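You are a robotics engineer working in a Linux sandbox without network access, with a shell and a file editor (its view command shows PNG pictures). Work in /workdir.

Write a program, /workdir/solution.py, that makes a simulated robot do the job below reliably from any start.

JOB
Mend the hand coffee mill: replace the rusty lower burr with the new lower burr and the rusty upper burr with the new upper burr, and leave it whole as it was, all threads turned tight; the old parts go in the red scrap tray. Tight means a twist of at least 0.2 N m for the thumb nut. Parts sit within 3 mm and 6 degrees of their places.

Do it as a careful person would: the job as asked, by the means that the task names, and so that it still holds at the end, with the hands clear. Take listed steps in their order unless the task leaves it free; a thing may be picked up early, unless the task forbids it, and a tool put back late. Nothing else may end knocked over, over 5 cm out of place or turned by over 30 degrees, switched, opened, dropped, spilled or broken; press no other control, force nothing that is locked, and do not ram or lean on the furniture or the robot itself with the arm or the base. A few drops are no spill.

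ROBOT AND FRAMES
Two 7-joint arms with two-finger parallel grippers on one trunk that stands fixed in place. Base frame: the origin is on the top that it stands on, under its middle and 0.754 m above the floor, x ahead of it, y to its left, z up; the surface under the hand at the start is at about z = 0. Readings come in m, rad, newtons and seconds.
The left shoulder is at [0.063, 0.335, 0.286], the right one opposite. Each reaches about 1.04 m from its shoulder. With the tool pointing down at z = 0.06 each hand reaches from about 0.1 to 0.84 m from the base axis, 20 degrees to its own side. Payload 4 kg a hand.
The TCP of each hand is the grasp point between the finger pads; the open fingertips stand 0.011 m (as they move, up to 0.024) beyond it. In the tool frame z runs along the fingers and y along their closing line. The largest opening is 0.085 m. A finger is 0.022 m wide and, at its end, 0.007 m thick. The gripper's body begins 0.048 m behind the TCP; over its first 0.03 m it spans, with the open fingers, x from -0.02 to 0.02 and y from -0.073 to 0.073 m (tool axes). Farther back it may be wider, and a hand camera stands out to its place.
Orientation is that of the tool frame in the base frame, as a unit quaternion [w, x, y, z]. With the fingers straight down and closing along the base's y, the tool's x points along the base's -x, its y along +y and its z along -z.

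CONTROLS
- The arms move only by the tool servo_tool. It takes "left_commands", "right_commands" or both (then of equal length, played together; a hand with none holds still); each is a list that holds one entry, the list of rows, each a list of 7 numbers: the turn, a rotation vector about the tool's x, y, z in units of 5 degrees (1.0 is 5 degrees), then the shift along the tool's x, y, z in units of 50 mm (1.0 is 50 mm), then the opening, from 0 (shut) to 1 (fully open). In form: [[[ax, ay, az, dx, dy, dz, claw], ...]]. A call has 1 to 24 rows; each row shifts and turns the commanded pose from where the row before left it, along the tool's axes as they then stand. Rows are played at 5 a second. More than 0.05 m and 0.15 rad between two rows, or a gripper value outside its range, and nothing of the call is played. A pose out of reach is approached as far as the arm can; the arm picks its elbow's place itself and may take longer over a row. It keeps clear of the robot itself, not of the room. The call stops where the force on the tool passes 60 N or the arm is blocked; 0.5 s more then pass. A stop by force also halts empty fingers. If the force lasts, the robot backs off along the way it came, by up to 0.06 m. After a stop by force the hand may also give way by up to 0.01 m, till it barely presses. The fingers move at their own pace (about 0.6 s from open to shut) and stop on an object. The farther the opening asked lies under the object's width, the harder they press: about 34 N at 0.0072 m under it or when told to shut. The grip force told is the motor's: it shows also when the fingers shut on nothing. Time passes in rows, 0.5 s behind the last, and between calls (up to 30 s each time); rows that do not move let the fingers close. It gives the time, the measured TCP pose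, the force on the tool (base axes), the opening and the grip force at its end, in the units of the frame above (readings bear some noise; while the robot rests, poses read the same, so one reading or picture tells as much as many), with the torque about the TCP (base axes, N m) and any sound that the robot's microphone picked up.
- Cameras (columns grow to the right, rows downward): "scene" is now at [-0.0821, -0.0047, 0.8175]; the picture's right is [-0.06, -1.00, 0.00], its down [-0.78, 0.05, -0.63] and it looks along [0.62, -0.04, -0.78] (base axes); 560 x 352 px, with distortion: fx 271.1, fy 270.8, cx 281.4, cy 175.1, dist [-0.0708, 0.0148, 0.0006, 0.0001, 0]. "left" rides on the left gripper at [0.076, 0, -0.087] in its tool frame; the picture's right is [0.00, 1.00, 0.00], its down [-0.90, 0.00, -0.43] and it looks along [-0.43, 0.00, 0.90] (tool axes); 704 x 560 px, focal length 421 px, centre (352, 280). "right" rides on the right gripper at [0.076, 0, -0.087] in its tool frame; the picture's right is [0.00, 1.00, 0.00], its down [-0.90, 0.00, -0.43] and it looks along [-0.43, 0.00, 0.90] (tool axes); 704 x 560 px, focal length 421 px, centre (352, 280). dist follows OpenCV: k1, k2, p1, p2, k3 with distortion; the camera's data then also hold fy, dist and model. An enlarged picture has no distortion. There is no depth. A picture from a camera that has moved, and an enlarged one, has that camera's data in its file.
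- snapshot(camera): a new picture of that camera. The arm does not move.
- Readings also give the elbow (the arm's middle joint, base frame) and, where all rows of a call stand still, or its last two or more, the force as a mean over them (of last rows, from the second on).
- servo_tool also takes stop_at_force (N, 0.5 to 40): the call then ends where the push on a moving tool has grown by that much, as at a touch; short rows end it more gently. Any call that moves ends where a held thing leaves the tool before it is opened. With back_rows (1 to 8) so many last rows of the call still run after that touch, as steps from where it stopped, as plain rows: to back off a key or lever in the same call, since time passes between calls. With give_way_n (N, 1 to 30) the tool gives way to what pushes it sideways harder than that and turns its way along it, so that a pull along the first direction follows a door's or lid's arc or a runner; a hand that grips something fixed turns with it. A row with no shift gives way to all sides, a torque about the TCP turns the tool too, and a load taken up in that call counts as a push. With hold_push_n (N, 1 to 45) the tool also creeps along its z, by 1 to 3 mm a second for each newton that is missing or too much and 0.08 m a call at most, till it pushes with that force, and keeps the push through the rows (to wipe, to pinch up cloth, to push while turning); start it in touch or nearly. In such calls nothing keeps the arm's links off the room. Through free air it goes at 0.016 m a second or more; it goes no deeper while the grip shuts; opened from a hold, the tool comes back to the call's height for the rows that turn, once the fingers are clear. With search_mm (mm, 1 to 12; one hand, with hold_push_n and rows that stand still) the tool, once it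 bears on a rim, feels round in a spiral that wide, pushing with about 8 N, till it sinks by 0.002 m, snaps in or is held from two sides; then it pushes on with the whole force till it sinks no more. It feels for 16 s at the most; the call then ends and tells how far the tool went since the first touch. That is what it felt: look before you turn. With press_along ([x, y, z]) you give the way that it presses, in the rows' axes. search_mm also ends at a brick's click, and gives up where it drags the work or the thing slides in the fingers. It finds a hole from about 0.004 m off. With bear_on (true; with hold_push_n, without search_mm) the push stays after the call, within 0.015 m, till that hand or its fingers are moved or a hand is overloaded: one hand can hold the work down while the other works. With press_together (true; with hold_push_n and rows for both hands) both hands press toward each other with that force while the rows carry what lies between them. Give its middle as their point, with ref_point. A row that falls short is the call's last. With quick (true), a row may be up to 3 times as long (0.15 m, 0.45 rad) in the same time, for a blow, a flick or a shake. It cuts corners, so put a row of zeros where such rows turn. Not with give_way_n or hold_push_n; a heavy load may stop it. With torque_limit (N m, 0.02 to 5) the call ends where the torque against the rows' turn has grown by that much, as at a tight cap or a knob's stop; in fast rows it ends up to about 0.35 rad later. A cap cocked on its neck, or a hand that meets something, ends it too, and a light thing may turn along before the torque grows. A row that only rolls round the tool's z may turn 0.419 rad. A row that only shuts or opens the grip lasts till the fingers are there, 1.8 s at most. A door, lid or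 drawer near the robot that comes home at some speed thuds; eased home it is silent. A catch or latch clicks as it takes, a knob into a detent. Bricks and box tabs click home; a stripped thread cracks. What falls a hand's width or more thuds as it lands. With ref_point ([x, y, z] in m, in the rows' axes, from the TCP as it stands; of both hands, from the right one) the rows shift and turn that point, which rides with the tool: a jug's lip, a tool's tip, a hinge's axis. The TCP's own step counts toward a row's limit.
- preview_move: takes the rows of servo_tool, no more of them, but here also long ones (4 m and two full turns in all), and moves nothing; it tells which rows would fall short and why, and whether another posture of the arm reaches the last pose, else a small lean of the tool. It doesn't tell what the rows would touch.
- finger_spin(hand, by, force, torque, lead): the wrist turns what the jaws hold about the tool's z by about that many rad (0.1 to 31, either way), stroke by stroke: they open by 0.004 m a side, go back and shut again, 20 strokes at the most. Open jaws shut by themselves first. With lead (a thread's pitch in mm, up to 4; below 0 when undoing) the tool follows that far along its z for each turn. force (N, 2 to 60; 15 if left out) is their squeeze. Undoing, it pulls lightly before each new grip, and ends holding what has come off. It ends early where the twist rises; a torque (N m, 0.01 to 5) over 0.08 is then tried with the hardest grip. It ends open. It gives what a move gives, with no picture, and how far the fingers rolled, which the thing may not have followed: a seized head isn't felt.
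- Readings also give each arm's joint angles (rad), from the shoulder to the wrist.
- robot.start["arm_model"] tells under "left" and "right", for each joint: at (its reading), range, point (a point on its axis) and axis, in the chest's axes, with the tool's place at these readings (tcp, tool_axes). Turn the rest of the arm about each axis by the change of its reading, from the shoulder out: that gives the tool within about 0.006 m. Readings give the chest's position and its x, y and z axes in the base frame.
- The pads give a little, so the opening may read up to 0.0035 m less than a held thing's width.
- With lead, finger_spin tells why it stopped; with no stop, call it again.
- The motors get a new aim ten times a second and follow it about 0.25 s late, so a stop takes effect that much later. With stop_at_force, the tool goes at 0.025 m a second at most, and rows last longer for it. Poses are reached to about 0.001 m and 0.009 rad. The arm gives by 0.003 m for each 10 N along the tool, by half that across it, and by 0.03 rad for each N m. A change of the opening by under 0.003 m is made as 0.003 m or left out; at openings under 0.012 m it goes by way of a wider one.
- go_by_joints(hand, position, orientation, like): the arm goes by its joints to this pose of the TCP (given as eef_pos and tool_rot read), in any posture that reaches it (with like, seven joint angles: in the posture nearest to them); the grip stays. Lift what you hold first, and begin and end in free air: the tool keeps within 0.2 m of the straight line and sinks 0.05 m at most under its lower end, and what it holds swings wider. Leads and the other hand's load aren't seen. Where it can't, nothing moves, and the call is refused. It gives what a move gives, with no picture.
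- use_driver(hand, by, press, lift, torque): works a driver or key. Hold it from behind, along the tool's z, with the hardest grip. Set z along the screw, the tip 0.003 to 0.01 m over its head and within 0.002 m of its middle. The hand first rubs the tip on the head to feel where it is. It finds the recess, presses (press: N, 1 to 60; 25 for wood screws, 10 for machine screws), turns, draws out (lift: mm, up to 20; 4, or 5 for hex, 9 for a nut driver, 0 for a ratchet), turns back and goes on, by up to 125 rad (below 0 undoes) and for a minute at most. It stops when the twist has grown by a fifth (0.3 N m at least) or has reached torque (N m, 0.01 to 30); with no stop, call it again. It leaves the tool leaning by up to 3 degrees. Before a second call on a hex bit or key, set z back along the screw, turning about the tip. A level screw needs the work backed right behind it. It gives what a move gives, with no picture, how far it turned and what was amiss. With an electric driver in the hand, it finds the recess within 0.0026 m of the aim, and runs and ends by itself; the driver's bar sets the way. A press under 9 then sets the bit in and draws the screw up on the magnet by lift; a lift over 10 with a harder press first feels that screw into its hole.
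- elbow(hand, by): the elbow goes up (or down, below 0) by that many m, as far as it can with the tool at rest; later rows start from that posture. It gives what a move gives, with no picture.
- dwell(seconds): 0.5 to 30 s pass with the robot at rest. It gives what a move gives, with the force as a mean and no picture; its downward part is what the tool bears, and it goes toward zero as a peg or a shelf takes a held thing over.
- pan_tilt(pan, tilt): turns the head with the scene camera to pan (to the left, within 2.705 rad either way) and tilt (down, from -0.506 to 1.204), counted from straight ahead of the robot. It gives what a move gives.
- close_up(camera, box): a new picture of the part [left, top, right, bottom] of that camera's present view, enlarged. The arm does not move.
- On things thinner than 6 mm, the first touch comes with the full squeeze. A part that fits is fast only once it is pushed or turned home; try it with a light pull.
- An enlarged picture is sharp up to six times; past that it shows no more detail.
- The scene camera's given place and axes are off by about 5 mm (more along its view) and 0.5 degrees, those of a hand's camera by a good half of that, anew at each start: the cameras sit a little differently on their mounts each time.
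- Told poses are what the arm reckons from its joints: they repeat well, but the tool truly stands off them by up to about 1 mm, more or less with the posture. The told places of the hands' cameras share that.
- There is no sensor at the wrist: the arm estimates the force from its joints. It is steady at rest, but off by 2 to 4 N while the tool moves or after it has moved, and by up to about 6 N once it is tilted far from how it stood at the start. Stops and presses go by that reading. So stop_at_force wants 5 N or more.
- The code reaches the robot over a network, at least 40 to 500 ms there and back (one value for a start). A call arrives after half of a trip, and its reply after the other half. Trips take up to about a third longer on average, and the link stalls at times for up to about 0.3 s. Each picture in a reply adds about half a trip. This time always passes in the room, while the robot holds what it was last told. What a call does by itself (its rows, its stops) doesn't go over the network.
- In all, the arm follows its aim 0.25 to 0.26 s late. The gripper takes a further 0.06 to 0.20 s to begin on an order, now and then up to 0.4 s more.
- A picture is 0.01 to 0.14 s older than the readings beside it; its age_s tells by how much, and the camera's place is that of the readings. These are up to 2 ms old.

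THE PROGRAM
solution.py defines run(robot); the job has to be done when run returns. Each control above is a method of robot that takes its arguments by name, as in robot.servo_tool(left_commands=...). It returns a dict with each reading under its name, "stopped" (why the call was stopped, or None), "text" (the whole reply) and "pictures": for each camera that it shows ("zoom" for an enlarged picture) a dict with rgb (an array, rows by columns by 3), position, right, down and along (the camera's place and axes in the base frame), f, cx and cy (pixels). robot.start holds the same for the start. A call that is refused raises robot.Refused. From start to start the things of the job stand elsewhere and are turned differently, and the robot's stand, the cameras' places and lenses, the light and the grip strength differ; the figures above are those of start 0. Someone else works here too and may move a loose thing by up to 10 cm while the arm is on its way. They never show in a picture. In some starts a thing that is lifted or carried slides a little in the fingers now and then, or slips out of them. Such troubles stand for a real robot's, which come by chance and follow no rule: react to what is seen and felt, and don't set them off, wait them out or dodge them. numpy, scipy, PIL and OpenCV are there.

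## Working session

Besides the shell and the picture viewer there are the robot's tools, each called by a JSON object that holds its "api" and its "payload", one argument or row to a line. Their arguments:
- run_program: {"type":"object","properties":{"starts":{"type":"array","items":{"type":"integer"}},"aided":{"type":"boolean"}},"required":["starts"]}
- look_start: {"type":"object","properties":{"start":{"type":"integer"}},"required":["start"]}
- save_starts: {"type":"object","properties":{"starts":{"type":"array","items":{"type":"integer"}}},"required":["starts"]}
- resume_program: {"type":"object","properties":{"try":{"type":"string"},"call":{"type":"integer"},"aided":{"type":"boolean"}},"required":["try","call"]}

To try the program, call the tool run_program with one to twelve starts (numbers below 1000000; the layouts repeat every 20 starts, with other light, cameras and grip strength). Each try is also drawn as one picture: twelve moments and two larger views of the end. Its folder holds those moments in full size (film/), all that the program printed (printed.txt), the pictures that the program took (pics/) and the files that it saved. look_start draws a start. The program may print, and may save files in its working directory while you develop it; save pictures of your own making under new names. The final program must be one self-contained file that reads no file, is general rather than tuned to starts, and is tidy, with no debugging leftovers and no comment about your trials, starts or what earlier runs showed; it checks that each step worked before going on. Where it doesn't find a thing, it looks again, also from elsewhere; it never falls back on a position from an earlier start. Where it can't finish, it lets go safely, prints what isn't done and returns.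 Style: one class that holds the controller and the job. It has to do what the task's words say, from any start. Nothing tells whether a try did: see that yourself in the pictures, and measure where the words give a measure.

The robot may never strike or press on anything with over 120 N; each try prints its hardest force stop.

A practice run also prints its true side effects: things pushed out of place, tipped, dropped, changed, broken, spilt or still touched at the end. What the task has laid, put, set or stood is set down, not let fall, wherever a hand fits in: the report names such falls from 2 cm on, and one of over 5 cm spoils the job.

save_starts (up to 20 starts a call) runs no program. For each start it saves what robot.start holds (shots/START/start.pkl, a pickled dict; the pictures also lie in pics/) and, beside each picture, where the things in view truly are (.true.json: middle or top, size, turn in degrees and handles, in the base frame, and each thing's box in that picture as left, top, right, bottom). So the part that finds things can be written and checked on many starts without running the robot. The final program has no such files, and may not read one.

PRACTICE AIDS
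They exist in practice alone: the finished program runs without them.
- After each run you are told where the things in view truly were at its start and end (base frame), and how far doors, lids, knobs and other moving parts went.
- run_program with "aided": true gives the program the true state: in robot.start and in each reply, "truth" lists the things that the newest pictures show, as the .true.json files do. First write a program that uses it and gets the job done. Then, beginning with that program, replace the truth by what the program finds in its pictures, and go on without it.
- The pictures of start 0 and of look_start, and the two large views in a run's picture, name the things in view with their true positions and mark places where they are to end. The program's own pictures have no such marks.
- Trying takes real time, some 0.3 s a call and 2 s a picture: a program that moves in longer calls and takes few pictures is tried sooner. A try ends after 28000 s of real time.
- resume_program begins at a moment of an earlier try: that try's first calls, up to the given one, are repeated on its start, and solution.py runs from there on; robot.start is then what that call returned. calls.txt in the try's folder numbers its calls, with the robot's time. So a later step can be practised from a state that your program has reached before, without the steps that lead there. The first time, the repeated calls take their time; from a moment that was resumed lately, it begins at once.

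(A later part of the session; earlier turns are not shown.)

```bash
cd /workdir && sed -n 960,1420p dev/core.py
```

```text
        tall = np.vstack([fence, *(self.bulk(part) for part in self.things_at("mill"))])
        return np.vstack([*(tall * (1, 1, k) for k in np.arange(0.1, 1.05, 0.1)),
                          *(self.bulk(other) for other in self.pose if other != name)])

    def clearance(self, tool, opening, obstacles):
        """Room round the hand; less than none where it would cut into a thing, board or table."""
        low, high = self.hand_boxes(opening)
        local = apply(inv(tool), obstacles)
        near = ((local > low.min(0) - AMPLE_ROOM) & (local < high.max(0) + AMPLE_ROOM)).all(1)
        local = local[near, None]
        room = np.maximum(low - local, local - high).max(2).min(initial=AMPLE_ROOM)
        grid = np.stack(np.meshgrid(*[np.linspace(0, 1, 4)] * 3), -1).reshape(-1, 1, 3)
        points = apply(tool, low + grid * (high - low))
        ground = BOARD_TOP * (norm(self.beyond_board(points), axis=-1) < 0.003)
        return room + 3 * min((points[..., 2] - ground).min(), 0)

    def cramped(self, hand, tool):
        obstacles = self.obstacles(self.held and self.held.name)
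        return self.clearance(tool, self.opening[hand], obstacles) < 0.005

    def strain(self, hand, tool):
        """How far a pose is beyond what the arm reaches with ease."""
        wrist = self.from_shoulder(hand, apply(tool, -WRIST_TO_TCP * UP))
        span = np.clip(norm(wrist), 0.28, 0.7)
        droop = np.arccos((span ** 2 + FOREARM ** 2 - UPPER_ARM ** 2) / (2 * span * FOREARM))
        hinge = np.cross(UP, wrist)
        forearm = Rotation.from_rotvec(droop * hinge / norm(hinge)).apply(wrist / norm(wrist))
        x, y, z = forearm @ tool[:3, :3]
        bend, roll = np.arctan2(np.hypot(x, y), z), abs(np.arctan2(y, x))
        return abs(norm(wrist) - span) + 0.1 * max(0, bend - 1.9, roll - 2.88)

    def ease(self, hand, tool, opening, obstacles):
        return self.clearance(tool, opening, obstacles) - self.strain(hand, tool)

    @staticmethod
    def usual_grip(hand, kind, pose):
        """The tool pose that takes a part with room all round it."""
        round_about = HEADING[hand] - yaw_of(pose) if len(kind.yaws) == 1 else 0
        return pose @ turn(z=round_about) @ kind.grip

    def best_grip(self, hand, name):
        """The tool pose that takes a part most easily, shunning attitudes that have just failed.

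        For a part that lies hemmed in it can be a makeshift: tilted or turned about.
        """
        kind, pose = self.shape[name], self.pose[name]
        usual = self.usual_grip(hand, kind, pose)
        if self.place[name] == "mill":
            return usual
        if len(kind.yaws) > 1:
            grips = [(usual, 0), (usual @ turn(z=180), MAKESHIFT_COST)]
        else:
            grips = [(pose @ turn(z=yaw) @ inv(pose) @ usual, 2e-5 * abs(yaw))
                     for yaw in range(-180, 180, 10)]
        pinch = shift(z=fingertip(kind.width) - 0.007)
        grips += [(shift(z=0.002) @ grip @ pinch @ turn(y=tilt) @ inv(pinch),
                   MAKESHIFT_COST + 0.2 * cost + 2e-5 * abs(tilt))
                  for grip, cost in grips for tilt in MAKESHIFT_TILTS]
        obstacles = self.obstacles(name)

        def merit(grip, cost):
            likeness = [1 - norm(turn_of(inv(tool) @ grip)) / 45 for tool in self.mishap_tools]
            return (self.ease(hand, grip, kind.opening, obstacles) - cost
                    - MISHAP_COST * np.maximum(likeness, 0).sum())
        return max(grips, key=lambda item: merit(*item))[0]

    def hover(self, hand, name):
        """The pose over a part from which it is measured and then taken."""
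        grip = self.best_grip(hand, name)
        lowest = self.safe_height() if self.place[name] == "mill" else 0
        return shift(z=max(0.06, lowest - grip[2, 3])) @ grip

    def destination(self, hand, name, goal):
        """The pose in which the held part is to be put down."""
        kind = self.shape[name]
        upright = turn(z=self.crank_yaw + CRANK_DRAG if kind is CRANK else HEADING[hand])
        if goal == "mill":
            return self.seat(name) @ upright @ turn(y=kind.sag)
        if goal == "tray":
            tray = self.pose["tray"]
            tray = tray @ turn(z=180 * (abs(wrap(yaw_of(tray) - HEADING[hand])) > 90))
            taken = sum((inv(tray) @ self.pose[part])[0, 3] for part in self.things_at("tray"))
            return tray @ shift(-0.034 if taken > 0 else 0.034, 0, TRAY_FLOOR + 0.006) @ turn(y=13)
        yaws = range(0, 360, 45) if self.upset else [0]
        return self.free_spot(hand, name, [upright @ turn(z=yaw) for yaw in yaws])

    def free_spot(self, hand, name, attitudes):
        """A pose on the board where the held part and all loose ones are easy to take.

        A part that may topple or roll when it is let go gets more room.
        """
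        kind, obstacles = self.shape[name], self.obstacles(name)
        gap, inset = (0.05, 0.02) if self.upset else (0.022, 0.008)
        plan = cKDTree(obstacles[:, :2])
        wish = self.pose["base"][:3, 3] + (-0.08, kind.aside * SIDE[hand], 0)
        grips = [(self.best_grip(hand, other), SHAPES[other].opening)
                 for other in self.things_at("bench") if other != "tray"]
        filled = [Delaunay(self.bulk(other)[:, :2]) for other in self.pose if other != name]
        spots = [shift(*wish + (x, y, 0))
                 for x in np.arange(-0.04, 0.19, 0.02) for y in np.arange(-0.16, 0.17, 0.02)]
        spots = [s for s in spots if all(area.find_simplex(s[:2, 3]) < 0 for area in filled)]

        def room(pose):
            outline = apply(pose, kind.bulk)
            return (min(plan.query(outline[:, :2])[0].min(), gap)
                    - 2 * norm(self.beyond_board(outline, inset), axis=1).max()
                    - 0.05 * norm(pose[:3, 3] - wish))

        def merit(pose):
            outline = apply(pose, kind.bulk)
            return (room(pose) + sum(self.clearance(*grip, outline) for grip in grips)
                    + min(self.ease(hand, tool, kind.opening, obstacles)
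                          for tool in (self.carrying(pose), pose @ kind.grip)))
        roomy = [pose for turned in attitudes
                 for pose in sorted((spot @ turned for spot in spots), key=room)[-40:]]
        return max(roomy, key=merit)

    def carrying(self, pose):
        """The tool pose that brings the held part into that pose."""
        return pose @ inv(self.held.pose)

    def stand_off(self, pose):
        """The pose from which the camera sees a destination past the held part."""
        tool = self.carrying(pose @ shift(-SHAPES[self.held.name].back))
        return shift(z=self.safe_height() - tool[2, 3]) @ tool

    # -------------------------------------------------------------- handling

    def close_in(self, hand, name):
        """Bring the open fingers down round a part."""
        grip = self.best_grip(hand, name)
        drop = (self.hover(hand, name) - grip)[2, 3] - 0.015
        self.travel(hand, shift(z=drop) @ grip)
        self.feel(hand, (grip - self.aim[hand])[2, 3], [drop - 0.008])
        if (self.tool(hand) - grip)[2, 3] > 0.004:
            raise RuntimeError(f"the fingers met something above the {name}")
        return grip

    def grip(self, hand, name):
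        self.fingers(hand, 0.0)
        if abs(self.width(hand) - self.shape[name].width) > 0.0036:
            raise RuntimeError(f"the fingers did not close on the {name}")

    def take(self, hand, name):
        """Grip and lift a part. A toppled one is to be put down a quarter turn nearer upright,
        one in a makeshift grip as it lay, but where there is more room."""
        kind, part = self.shape[name], SHAPES[name]
        grip = self.close_in(hand, name)
        hold = inv(grip) @ self.pose[name]
        if len(kind.yaws) == 1:
            hold = hold @ turn(z=yaw_of(inv(kind.grip @ hold)))
        if self.place[name] == "mill":
            self.home.setdefault(name, self.pose[name][:2, 3].copy())
        if self.place[name] == "mill" and name == "thumb nut":
            self.unscrew(hand)
            grip = self.tool(hand)
        else:
            self.grip(hand, name)
        if norm(turn_of(kind.grip @ hold)) > 10:
            self.upset = True
        elif kind.lean > 90:
            self.shape[name] = fallen(part, part.midway, *part.rests[0][1:])
        else:
            self.shape[name] = part
        x, _, z = (inv(self.tool(hand)) @ grip)[:3, 3]
        self.note_grip(hand, name, shift(x, 0, z) @ hold @ kind.lying @ inv(self.shape[name].lying))
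        self.lift(hand)

    def lift(self, hand):
        """Raise the held part off the bench, or up and off the shaft."""
        name = self.held.name
        on_shaft = self.off_axis(self.pose[name]) < ON_SHAFT
        rise = (SHAFT_TOP + 0.008 if on_shaft else BOARD_TOP + 0.03) - self.pose[name][2, 3]
        if rise > 0 and not self.feel(hand, rise, force=16):
            self.let_go(hand)
            raise RuntimeError(f"the {name} caught on something")

    def let_go(self, hand, room=None):
        kind = self.shape[self.held.name]
        self.note_release()
        self.fingers(hand, self.width(hand) + (room or kind.opening - kind.width))

    def measure_hold(self, hand):
        """See how the part really sits in the fingers; tell whether that is about as it was."""
        name = self.held.name
        kind, before = self.shape[name], self.bulk(name)
        view = self.close_up(hand, before)
        view.load = None
        for doubts in ((0.002, 0.001, 1.5), (0.008, 0.008, 10.0)):
            pose, support = self.fit([view], kind, self.pose[name], *doubts)
            if support > 0.55:
                self.held.pose = inv(view.tool) @ pose
                self.pose[name] = pose
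                return norm(self.bulk(name) - before, axis=1).max() < 0.006
        return False

    def lower(self, hand, level, ledges=()):
        """Lower the held part until it bears; give how far it stays above the level."""
        name = self.held.name
        height = self.pose[name][2, 3]
        self.feel(hand, level - 0.003 - height, [z - height for z in (level, *ledges)], force=6)
        return self.pose[name][2, 3] - level

    def set_down(self, hand, pose, room=None):
        self.travel(hand, shift(z=0.05) @ self.carrying(pose))
        if self.lower(hand, pose[2, 3]) > (0.02 if self.upset else 0.004):
            raise RuntimeError(f"something is in the way of the {self.held.name}")
        self.let_go(hand, room)
        self.move(hand, shift(z=0.04) @ self.aim[hand])

    def thread_on(self, hand, pose):
        """Lower the held part over the shaft onto its seat, feeling for the way where it catches.

        Just before the fit gets close, the arm's sideways error is made up for.
        """
        name = self.held.name
        self.travel(hand, shift(z=SHAFT_TOP + 0.014 - pose[2, 3]) @ self.carrying(pose))
        entry = SHAFT_TOP + 0.005 if SHAPES[name].snug else pose[2, 3] + 0.014
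        if self.feel(hand, entry - self.pose[name][2, 3]):
            self.move(hand, shift(*(pose - self.pose[name])[:2, 3], -0.001) @ self.aim[hand])
        ledges = SHAFT_TOP, SHAFT_SHOULDER, pose[2, 3] + 0.008
        for catches in range(5):
            if self.lower(hand, pose[2, 3], ledges) < 0.004:
                self.let_go(hand)
                return
            if catches:
                down = self.aim[hand][:3, :3].T @ -UP
                self.play(hand, [self.aim[hand]] * 3,
                          hold_push_n=6, search_mm=4, press_along=down.tolist())
                self.aim[hand] = self.tool(hand)
                self.move(hand, self.carrying(shift(*(self.pose[name] - pose)[:3, 3]) @ pose))
            else:
                self.measure_hold(hand)
        raise RuntimeError(f"the {name} did not go onto its seat")

    def put(self, hand, name, goal):
        def lookout():
            return self.stand_off(self.destination(hand, name, goal))
        if goal == "bench":
            self.travel(hand, self.raised(hand, lookout()))
            self.review(self.snapshot(hand))
        else:
            self.find(hand, "tray" if goal == "tray" else self.landmark(), lookout)
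        if not self.measure_hold(hand) and goal == "mill" and self.attempt < ATTEMPTS / 2:
            raise RuntimeError(f"the {name} has shifted in the fingers")
        pose = self.destination(hand, name, goal)
        if goal == "mill":
            self.thread_on(hand, pose)
        else:
            self.set_down(hand, pose, room=0.005 if goal == "tray" else None)

    # --------------------------------------------------------- the thumb nut

    def stroke(self, hand, start, end, **options):
        """Take a new grip on the nut at one heading and turn it to the other."""
        self.fingers(hand, NUT.opening)
        self.roll(hand, self.heading(hand, self.aim[hand]) - start)
        self.grip(hand, "thumb nut")
        free = self.roll(hand, start - end, THREAD_PITCH, **options)
        self.nut_gap += THREAD_PITCH * (self.heading(hand, self.tool(hand)) - start) / 360
        self.nut_gap = float(np.clip(self.nut_gap, 0, THREAD_LENGTH))
        return free

    def unscrew(self, hand):
        """Undo the nut until a light pull lifts it."""
        for _ in range(12):
            self.stroke(hand, *STROKE)
            before = self.aim[hand]
            if self.nut_gap == THREAD_LENGTH:
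                if self.feel(hand, 0.006, [0.003]):
                    return
                self.move(hand, before)
        raise RuntimeError("the thumb nut does not come off")

    def bears(self, hand, twist):
        """Turn the nut on slowly and let go; tell whether it bore that twist."""
        self.reading = self.robot.finger_spin(
            hand=hand, by=1.5, force=30, torque=twist, lead=THREAD_PITCH / MM)
        self.aim[hand], self.opening[hand] = self.tool(hand), NUT.opening
        return "torque asked for" in self.reading["text"]

    def tighten(self, hand):
        """Run the nut down its thread in long strokes and turn it tight."""
        self.close_in(hand, "thumb nut")
        for _ in range(10):
            stopped = not self.stroke(hand, *STROKE[::-1], torque_limit=0.3)
            if (stopped or not self.nut_gap) and all(self.bears(hand, twist) for twist in TWISTS):
                return
        raise RuntimeError("the thumb nut does not get tight")

    def nut_in_hopper(self, hand):
        """On which side of the shaft the thumb nut hides the hopper's dark throat, if it does."""
        self.opening[hand] = NUT.opening
        view = self.top_view(hand)
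        rings = np.array([*(ring(r, 38, 120) for r in (8, 10, 12, 14)), ring(43.5, 54, 120, 1)])
        pixels = self.project(view, apply(self.seat("hopper"), rings[:, :, 0]))
        *throat, rim = np.exp(self.sample(view.image, pixels)) @ (1, 0, -1)
        brass = np.mean(throat, axis=0) / np.median(rim)
        x, y, _ = np.clip(brass - np.median(brass) - 0.1, 0, 0.2) @ rings[-1, :, 2]
        if np.median(brass) < 0.7 and np.hypot(x, y) > 0.7:
            return np.degrees(np.arctan2(y, x))
        return None

    def fish_out(self, hand):
        """Tell whether the hopper is seen empty; else take the thumb nut from it to the bench."""
        name, self.upset = "thumb nut", True
        if not self.held:
            side = self.nut_in_hopper(hand)
            if side is None:
                return True
            for jostled in ("housing", "hopper"):
                self.home[jostled] = self.seat(jostled)[:2, 3]
            backward = abs(wrap(side - self.bearing(hand, self.aim[hand]))) > 90
            grip = (self.seat("hopper") @ turn(z=side) @ shift(0.004 + self.attempt % 2 * 0.008)
                    @ shift(z=0.042) @ attitude(180 * backward, 0))
            self.opening[hand] = NUT.width + 0.005
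            self.travel(hand, shift(z=0.08) @ grip)
            self.feel(hand, -0.08, [0.06, 0.07, 0.08], force=6)
            self.fingers(hand, 0.0)
            if self.width(hand) < 0.013:
                raise RuntimeError(f"the fingers did not close on the {name}")
            self.shape[name] = fallen(NUT, 90, (0, 0, 9), 28, 2, 0)
            self.note_grip(hand, name, inv(self.shape[name].grip))
            self.lift(hand)
        self.put(hand, name, "bench")
        return False

    # --------------------------------------------------------------- the job

    def misfit(self, name):
        """How far the middle of a part is from its place on the mill, in tolerances."""
        yaw, middle = (self.crank_yaw, CRANK_MIDDLE) if name == "crank" else (0, np.zeros(3))
        miss = apply(self.pose[name], middle) - apply(self.seat(name) @ turn(z=yaw), middle)
        return norm(miss[:2]) / PLACE_TOLERANCE

    def back_off(self, hand):
        """After a mishap, take the hand straight up from whatever it was doing."""
        if self.held:
            self.lift(hand)
            return
        if self.opening[hand] == 0:
            self.fingers(hand, self.width(hand) + 0.01)
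        if self.aim[hand][2, 3] < self.safe_height():
            self.feel(hand, 0.04, force=16)

    def hand_for(self, name, usual):
        """The hand that holds a part; else the usual one, unless the part lies beyond the mill."""
        if self.held:
            return self.held.hand
        aside = SIDE[usual] * (self.bulk(name).mean(0)[1] - self.pose["base"][1, 3])
        return OTHER[usual] if self.place[name] != "mill" and aside < -0.03 else usual

    def bring(self, hand, name, goal):
        """Tell whether a part is seen at its goal (mill, tray or bench); else take it there."""
        if self.upset and not self.held:
            self.track_down(self.hand_for(name, hand), name)
        hand = self.hand_for(name, hand)
        if not self.held:
            self.stand_by(OTHER[hand])
            self.upset = self.shape[name] is not SHAPES[name]
            self.opening[hand] = self.shape[name].opening
            if not self.upset:
                self.find(hand, name, lambda: self.hover(hand, name))
                strictness = min(0.9, 0.35 + 0.15 * self.attempt)
                if self.place[name] == goal and (goal != "mill" or self.misfit(name) < strictness):
                    return True
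            self.take(hand, name)
        self.put(hand, name, "bench" if self.upset else goal)
        return False

    def fasten(self, hand, name):
        """Tighten the thumb nut, and see how far that has dragged the crank along."""
        if not self.bring(hand, name, "mill"):
            return False
        self.tighten(hand)
        self.measure_crank(hand)
        return True

    def withdraw(self):
        """Put down what is still held and take the hands clear."""
        if self.held:
            self.put(self.held.hand, self.held.name, "bench")
        for hand in (self.busy, OTHER[self.busy]):
            self.stand_by(hand)
        return True

    def persist(self, action, *details):
        """Repeat an action until it tells that it is done, backing off after each mishap.

        Gives "done", "failed", or "nut in hopper" if that stands in the action's way.
        """
        self.mishap_tools = []
        for self.attempt in range(ATTEMPTS):
            try:
                if self.mishap:
                    self.mishap = False
                    self.back_off(self.busy)
                    astray = "thumb nut" in details and not self.held
                    if astray and self.nut_in_hopper(self.busy) is not None:
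                        return "nut in hopper"
                if action(*details):
                    return "done"
            except (RuntimeError, self.robot.Refused) as error:
                self.mishap = self.upset = True
                self.mishap_tools.append(self.aim[self.busy])
                print(f"Mishap: {error}.")
        return "failed"

    def mend(self):
        moves = [(f"bring the {name} to the {goal}", self.bring, hand, name, goal)
                 for hand, name, goal in STEPS]
        nut_off, crank_off, hopper_off = moves[:3]
        fishing = ("get the thumb nut out of the hopper", self.fish_out, "right")
        fastening = ("tighten the thumb nut", self.fasten, "right", "thumb nut")
        rebuilding = [hopper_off, *moves[-4:], fastening]
        plan = [("find the mill and the new burrs", self.survey), *moves, fastening]
        setbacks = 0
        while plan and setbacks < 4:
            outcome = self.persist(*plan[0][1:])
            if outcome == "failed":
                break
            if outcome == "nut in hopper":
                plan = [crank_off, fishing, nut_off, *max(plan, rebuilding, key=len)]
            elif plan == [fastening] and self.misfit("hopper") > 1:
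                plan = [nut_off, crank_off, *rebuilding]
            elif plan == [fastening] and self.misfit("crank") > 0.8:
                plan = [nut_off, *rebuilding[-3:]]
            else:
                del plan[0]
                continue
            setbacks += 1
        undone = [step[0] for step in plan]
        if self.persist(self.withdraw) != "done":
            undone.append("take the hands clear")
        print(f"Not done: {'; '.join(undone)}." if undone else "The mill is mended.")


def run(robot):
    MillMender(robot).mend()
```

```bash
cd /workdir && cat dev/tail.py; cat dev/mk.sh; cat dev/ed.py; cat dev/lg.sh; cat dev/off.py
```

```text
# ======================= development logging =======================
import time as _time, traceback as _tb, pickle as _pk, sys as _sys
np.set_printoptions(precision=1, suppress=True, linewidth=250)


_print, _log = print, open("log.txt", "w")


def print(*a):
    _print(*a, file=_log, flush=True)
    if not str(a[0]).startswith((" ", "STEP", "CALIB")):
        _print(" ".join(map(str, a))[-260:])


class Proxy:
    def __init__(s, r):
        s.r, s.start, s.Refused, s.n, s.truth, s.t0 = r, r.start, r.Refused, 0, {}, _time.time()

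    def __getattr__(s, k):
        def call(**kw):
            o = getattr(s.r, k)(**kw); s.n += 1
            if k in ("snapshot", "close_up"):
                s.truth = {t["name"]: t for t in o.get("truth") or []}
            if k == "dwell":
                print(f"  [{s.n}] dwell F", o["right_contact_force"], "T", o["right_wrist_torque"])
            return o
        return call


TRUE = {"base": "coffee mill base", "housing": "burr housing", "hopper": "bean hopper", "crank": "mill crank", "tray": "red scrap tray"}


def P(p):
    return f"{p[:3, 3] * 1000} lean {lean_of(p):.1f} yaw {yaw_of(p):.1f}"


class Dev(MillMender):
    def true(s, name):
        t = s.robot.truth.get(TRUE.get(name, name)) or next((v for k, v in s.robot.truth.items() if name in k), None)
        return f" TRUE {t.get('centre')} {t.get('foot_top_z')} yaw {t.get('yaw')} tilt {t.get('tilt')}" if t else ""

    def play(s, hand, poses, **o):
        try:
            return super().play(hand, poses, **o)
        finally:
            s.log(hand, poses[-1])

    def swing(s, hand, goal):
        try:
            return super().swing(hand, goal)
        finally:
            s.log(hand, goal)

    def log(s, hand, goal):
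        l, t = s.reading, s.tool(hand)
        f = _sys._getframe(2)
        print(f"  [{s.robot.n}] t{l.get('time')} rt{int(_time.time() - s.robot.t0)} {hand[0]} {f.f_back.f_code.co_name}.{f.f_code.co_name}", t[:3, 3] * 1000, f"h{s.heading(hand, t):.1f}", "e", (t - goal)[:3, 3] * 1000,
              turn_of(t @ inv(goal)), "F", l[hand + "_contact_force"], "Tz", l[hand + "_wrist_torque"][2], "w", l[hand + "_gripper_width"], "j", np.array(l[hand + "_joint angles"]), "el", np.array(l[hand + "_elbow"]) * 100,
              [x[:150] for x in l["text"].split("\n") if not x.startswith(("left_", "right_", "chest", "head", "time", "left j", "right j"))] or "")

    def view_of(s, hand, picture):
        v = super().view_of(hand, picture)
        v.n = s.robot.n
        VIEWS[v.n] = {k: x for k, x in vars(v).items() if k != "image"}
        VIEWS[v.n]["truth"] = s.robot.truth
        return v

    def fit(s, views, kind, guess, *a, **k):
        pose, sup = super().fit(views, kind, guess, *a, **k)
        if kind.hulls:
            s.cands.append((round(sup, 2), kind.lean, round(yaw_of(pose))))
            return pose, sup
        name = next((n for n, x in SHAPES.items() if x is kind), "board")
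        FITS.append(([v.n for v in views], name, guess.copy(), a, k, pose.copy(), sup, dict(s.camera_error), views[0].load is None))
        if name != "board":
            extra = f" col {s.coloured(views[0], kind, pose):.2f}" + (f" teeth {s.teeth(views[0], pose @ shift(z=0.012)):.4f}" if "burr" in name else "")
            print(f" FIT [{views[0].n}] {name} sup {sup:.2f}{extra} {P(pose)} moved {(pose - guess)[:3, 3] * 1000}" + s.true(name))
        return pose, sup

    cands = []

    def how_it_lies(s, views, name, rests):
        s.cands = []
        t = _time.process_time()
        r = super().how_it_lies(views, name, rests)
        best = {}
        for c in sorted(s.cands):
            best[c[1]] = c
        LIES.append(([v.n for v in views], name, dict(s.camera_error)))
        print(f"LIES [{views[0].n}] {name} {r} {s.shape[name].lean} {P(s.pose[name])} {list(best.values())} cpu {_time.process_time() - t:.0f}" + s.true(name))
        return r

    def tumble(s, name="crank", times=3):
        rng = np.random.default_rng(int(s.robot.start["pictures"]["scene"]["rgb"].sum()))
        s.persist(s.survey)
        usual = next(h for h, n, g in STEPS if n == name)
        for h, n, g in STEPS:
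            if n == name:
                break
            s.persist(s.bring, h, n, g)
        for k in range(times):
            try:
                hand = s.hand_for(name, usual)
                s.stand_by(OTHER[hand])
                s.opening[hand] = SHAPES[name].opening
                s.find(hand, name, lambda: s.hover(hand, name))
                s.take(hand, name)
                r, tilt = rng.choice([0, rng.uniform(0, 0.09)]), rng.uniform(0, 50) * (name == "crank")
                pose = shift(*s.seat(name)[:2, 3] + r * np.array([-0.3, 0.95 * SIDE[usual]]), SHAFT_TOP + 0.03) @ turn(z=s.crank_yaw if name == "crank" else HEADING[hand])
                pose = pose @ shift(-0.021) @ turn(y=-tilt) @ shift(0.021)
                pose = shift(z=max(0, r - 0.02) * np.sin(np.radians(tilt))) @ pose
                s.travel(hand, s.carrying(pose))
                s.let_go(hand, 0.004)
                s.snapshot(hand)
                print("DROPPED", name, hand, round(r * 1000), round(tilt), s.true(name))
            except (RuntimeError, s.robot.Refused) as error:
                print("RIG FAILED", error)
            s.mishap = s.upset = True
            out = s.persist(s.bring, usual, name, "bench" if k < times - 1 else "mill")
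            print("RECOVERED", name, out, s.true(name))
            if out != "done":
                break

    lost = 0

    def examine(s, hand, name):
        r = super().examine(hand, name)
        s.lost = 0 if r else s.lost + 1
        if s.lost >= LOST:
            raise KeyError("lost")
        return r

    drops = ()

    def put(s, hand, name, goal):
        if (name, goal) in s.drops and not s.upset:
            s.drops.remove((name, goal))
            rng = np.random.default_rng(int(s.robot.start["pictures"]["scene"]["rgb"].sum()) + len(s.drops))
            a, r = rng.uniform(*s.sector[hand]), rng.uniform(*s.reach)
            pose = shift(*s.seat(name)[:2, 3] + r * np.array([np.cos(a), np.sin(a)]), SHAFT_TOP + 0.025) @ turn(z=s.crank_yaw if name == "crank" else HEADING[hand])
            s.travel(hand, s.carrying(pose))
            s.let_go(hand)
            s.snapshot(hand)
            print("DROPPED", name, goal, round(r * 1000), round(np.degrees(a)), s.true(name))
            raise RuntimeError("rig drop")
        return super().put(hand, name, goal)

    def nut_in_hopper(s, hand):
        r = super().nut_in_hopper(hand)
        print("NUT", s.attempt, s.last_view.n, r and round(r), s.true("thumb nut"))
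        return r

    def best_turned(s, views, kind, *a):
        n = len(FITS); p = super().best_turned(views, kind, *a)
        print(" TURNED", FITS[-1][1], P(p), sorted({(round(f[6], 2), round(yaw_of(f[5]))) for f in FITS[n:]})[::-1][:5])
        return p

    def calibrate(s, hand, *a):
        super().calibrate(hand, *a)
        e = s.camera_error[hand]
        print("CALIB", hand, e[:3, 3] * 1000, np.round(turn_of(e), 2).tolist(), "mill", P(s.pose["base"]), s.true("hopper"))

    def bears(s, hand, twist):
        r = super().bears(hand, twist)
        text = [x[:70] for x in s.reading["text"].split("\n") if x.startswith(("fingers", "stopped"))]
        if "truth" in s.robot.start:
            s.snapshot(hand)
        print("TWIST", twist, r, text, "gap", round(s.nut_gap * 1000, 2), [(s.robot.truth.get(k) or {}).get("yaw") for k in ("thumb nut", "mill crank")])
        return r

    def misfit(s, name):
        r = super().misfit(name)
        print(" MISFIT", name, round(r, 2), "axis", P(s.pose["base"]))
        return r

    def persist(s, action, *a):
        print("STEP", action.__name__, a, "call", s.robot.n, "cpu", round(_time.process_time()))
        STATES[s.robot.n] = _pk.dumps({k: v for k, v in vars(s).items() if k not in ("robot", "reading", "first_view", "last_view", "shape")})
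        return super().persist(action, *a)


LOST = 99
VIEWS, FITS, STATES, LIES = {}, [], {}, []


def run(robot):
    m = Dev(Proxy(robot))
    try:
        MODE
    except Exception:
        print("ABORT", _tb.format_exc())
    STATES["lies"] = LIES
    _pk.dump((VIEWS, FITS, STATES), open("log.pkl", "wb"))
#!/bin/bash
# mk.sh 'statement'
cd /workdir; python3 - "$1" <<'X'
import sys
open('solution.py','w').write(open('dev/core.py').read()+open('dev/tail.py').read().replace('MODE',sys.argv[1]))
X
python3 -m py_compile solution.py; python3 -m pyflakes dev/core.py 2>/dev/null
class Ed:
    def __init__(s,f='/workdir/dev/core.py'): s.f=f; s.s=open(f).read()
    def rep(s,old,new):
        assert s.s.count(old)==1,(s.s.count(old),old)
        s.s=s.s.replace(old,new)
    def between(s,x,y,new):
        assert s.s.count(x)==1,(s.s.count(x),x)
        i=s.s.index(x); j=s.s.index(y,i); s.s=s.s[:i]+new+s.s[j:]
    def save(s): open(s.f,'w').write(s.s)
#!/bin/bash
# lg.sh run from to : compact log between call numbers
python3 - "$@" <<'X'
import sys,re
a,b=int(sys.argv[2]),int(sys.argv[3]); n=0
for l in open(f'/workdir/runs/{sys.argv[1]}/log.txt'):
    m=re.search(r'\[(\d+)\]',l)
    if m: n=int(m.group(1))
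    if a<=n<=b:
        l=re.sub(r' j \[.*?\] el \[.*?\]','',l); l=re.sub(r' rt\d+','',l); l=re.sub(r' +',' ',l).replace('[ ','[').replace(', ',',')
        l=re.sub(r'stopped in row (\d+) \(\w+ hand\): ',r'STOP\1 ',l); l=re.sub(r'; the commanded.*','',l).replace('the force on the tool changed by as much as was asked','force')
        print(l.strip()[:230])
X
import sys,json,pickle,time
sys.path.insert(0,'/workdir/dev')
from core import *
import core
from rect import load
np.set_printoptions(precision=2,suppress=True,linewidth=200)
class Fake:
    start=pickle.load(open('/workdir/shots/0/start.pkl','rb'))
    class Refused(Exception): pass
m=MillMender(Fake())
MOUNT={}
for h in SIDE:
    v=m.view_of(h,Fake.start['pictures'][h]); MOUNT[h]=inv(v.tool)@v.told
def V(f,h,w=0.085):
    c=load(f) if isinstance(f,str) else f
    v=m.view_of(h,c); v.tool=v.told@inv(MOUNT[h]); v.opening=w; v.rgb=c['rgb']; return v
def draw(v,items,txt=''):
    im=(255*(v.rgb/255)**0.7).astype(np.uint8)[:,:,::-1].copy()
    for kind,pose in items:
        P=apply(pose,kind.edges[:,0]); F=kind.edges[:,2]@pose[:3,:3].T
        ok=m.in_sight(v,P)&(((m.camera(v)[:3,3]-P)*F).sum(1)>0.005)
        for p in m.project(v,P[ok]): cv2.circle(im,(int(p[0]*8),int(p[1]*8)),14,(0,255,0),-1,cv2.LINE_AA,3)
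    cv2.putText(im,txt,(5,25),0,0.8,(0,0,255),2)
    return im
def sheet(ims,n,sc,out='/tmp/a.png'):
    ims=[cv2.resize(i,(int(704*sc),int(560*sc)),interpolation=cv2.INTER_AREA) for i in ims]
    ims+=[ims[0]*0]*(-len(ims)%n)
    cv2.imwrite(out,np.vstack([np.hstack(ims[i:i+n]) for i in range(0,len(ims),n)]))
import glob,os
class Run:
    def __init__(s,d):
        s.d='/workdir/runs/'+d; s.views,s.fits,s.states=pickle.load(open(s.d+'/log.pkl','rb'))
        fs=sorted((f[:-4] for f in glob.glob(s.d+'/pics/*.png') if not os.path.basename(f).startswith('000')),key=lambda f:int(os.path.basename(f).split('_')[0]))
        s.file=dict(zip(sorted(k for k in s.views if k),fs))
    def view(s,n):
        c=load(s.file[n]); v=m.view_of('left',c); vars(v).update(s.views[n]); v.rgb=c['rgb']
        f=[f for f in s.fits if max(f[0])>=n]; m.camera_error=dict((f[0] if f else s.fits[-1])[7])
        return v
    def show(s,ns,n=5,sc=0.55):
        ims=[]
        for k in ns:
            v=s.view(k); F=[f for f in s.fits if f[0]==[k]]
            if F:
                f=max(F,key=lambda f:f[6])
                if f[8]: v.load=None
                ims.append(draw(v,[(SHAPES.get(f[1],CRANK),f[5])],f'{k} {f[1]} {f[6]:.2f}'))
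            else: ims.append(draw(v,[],str(k)))
        sheet(ims,n,sc); return ims
```

```bash
cd /workdir && ls runs | tail -30; cat dev/lies.py; cat dev/t3.py; cp dev/core.py dev/core_026.py
```

```text
023_start8
023_start9
024_start1
024_start10
024_start12
024_start58
024_start8
024_start9
025_start1000
025_start1001
025_start1002
025_start1003
025_start1004
025_start1005
025_start1006
025_start1007
025_start1008
025_start1009
025_start1010
025_start1011
026_start0
026_start1
026_start12
026_start13
026_start14
026_start2
026_start3
026_start4
026_start58
026_start8
from off import *
TRUE = {"housing": "burr housing", "hopper": "bean hopper", "crank": "mill crank"}
def cases(pat='01[5-9]_*',only=None):
    for d in sorted(glob.glob('/workdir/runs/'+pat)):
        if not os.path.exists(d+'/log.pkl'): continue
        r=Run(os.path.basename(d))
        for ns,name,err in r.states.get('lies',[]):
            if only and name not in only: continue
            vs=[r.view(n) for n in ns]
            k=max(k for k in r.states if k!='lies' and k<=ns[0])
            vars(m).update(pickle.loads(r.states[k])); m.camera_error=dict(err); m.shape=dict(SHAPES); m.held=None
            t=vs[0].truth.get(TRUE.get(name,name))
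            yield os.path.basename(d)+':%d'%ns[0],name,vs,t
def draw2(v,kind,pose,txt=''):
    im=draw(v,[],txt)
    P=apply(pose,m.showing(kind,(inv(pose)@m.camera(v))[:3,3])[:,0])
    for p in m.project(v,P[m.in_sight(v,P)]): cv2.circle(im,(int(p[0]*8),int(p[1]*8)),12,(0,255,0),-1,cv2.LINE_AA,3)
    return im
from off import *
R=Run('023_start8')
k=sorted(x for x in R.states if x!='lies')[1]
vars(m).update(pickle.loads(R.states[k])); m.mishap_tools=[]
rng=np.random.default_rng(1)
ax=m.pose['base'][:3,3]
for name,hand in (("thumb nut","right"),("crank","right"),("hopper","left"),("housing","left"),("new lower burr","right")):
    part=SHAPES[name]
    for rest in ((),*part.rests):
        kind=fallen(part,*rest) if rest else part
        m.shape[name]=kind; m.place[name]='bench'; out=[]; t=time.time()
        while len(out)<40:
            p=shift(*ax+(rng.uniform(-.11,.11),SIDE[hand]*rng.uniform(0,.2),0))@turn(z=rng.uniform(0,360))
            loc=apply(inv(m.pose['base'])@p,kind.bulk)
            if np.abs(loc[:,:2]).max(1).min()<0.075: continue
            m.pose[name]=p
            g=m.best_grip(hand,name); ob=m.obstacles(name)
            out.append((m.clearance(g,kind.opening,ob),m.strain(hand,g),np.abs(loc[:,:2]).max(1).min()-0.075))
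        out=np.array(out)*1000
        bad=out[(out[:,0]<1)|(out[:,1]>5)]
        print(name,kind.lean,len(bad),'%.2fs'%((time.time()-t)/40),bad.round().astype(int).tolist())
    m.shape[name]=part; m.pose[name]=shift(2,2,0)
```

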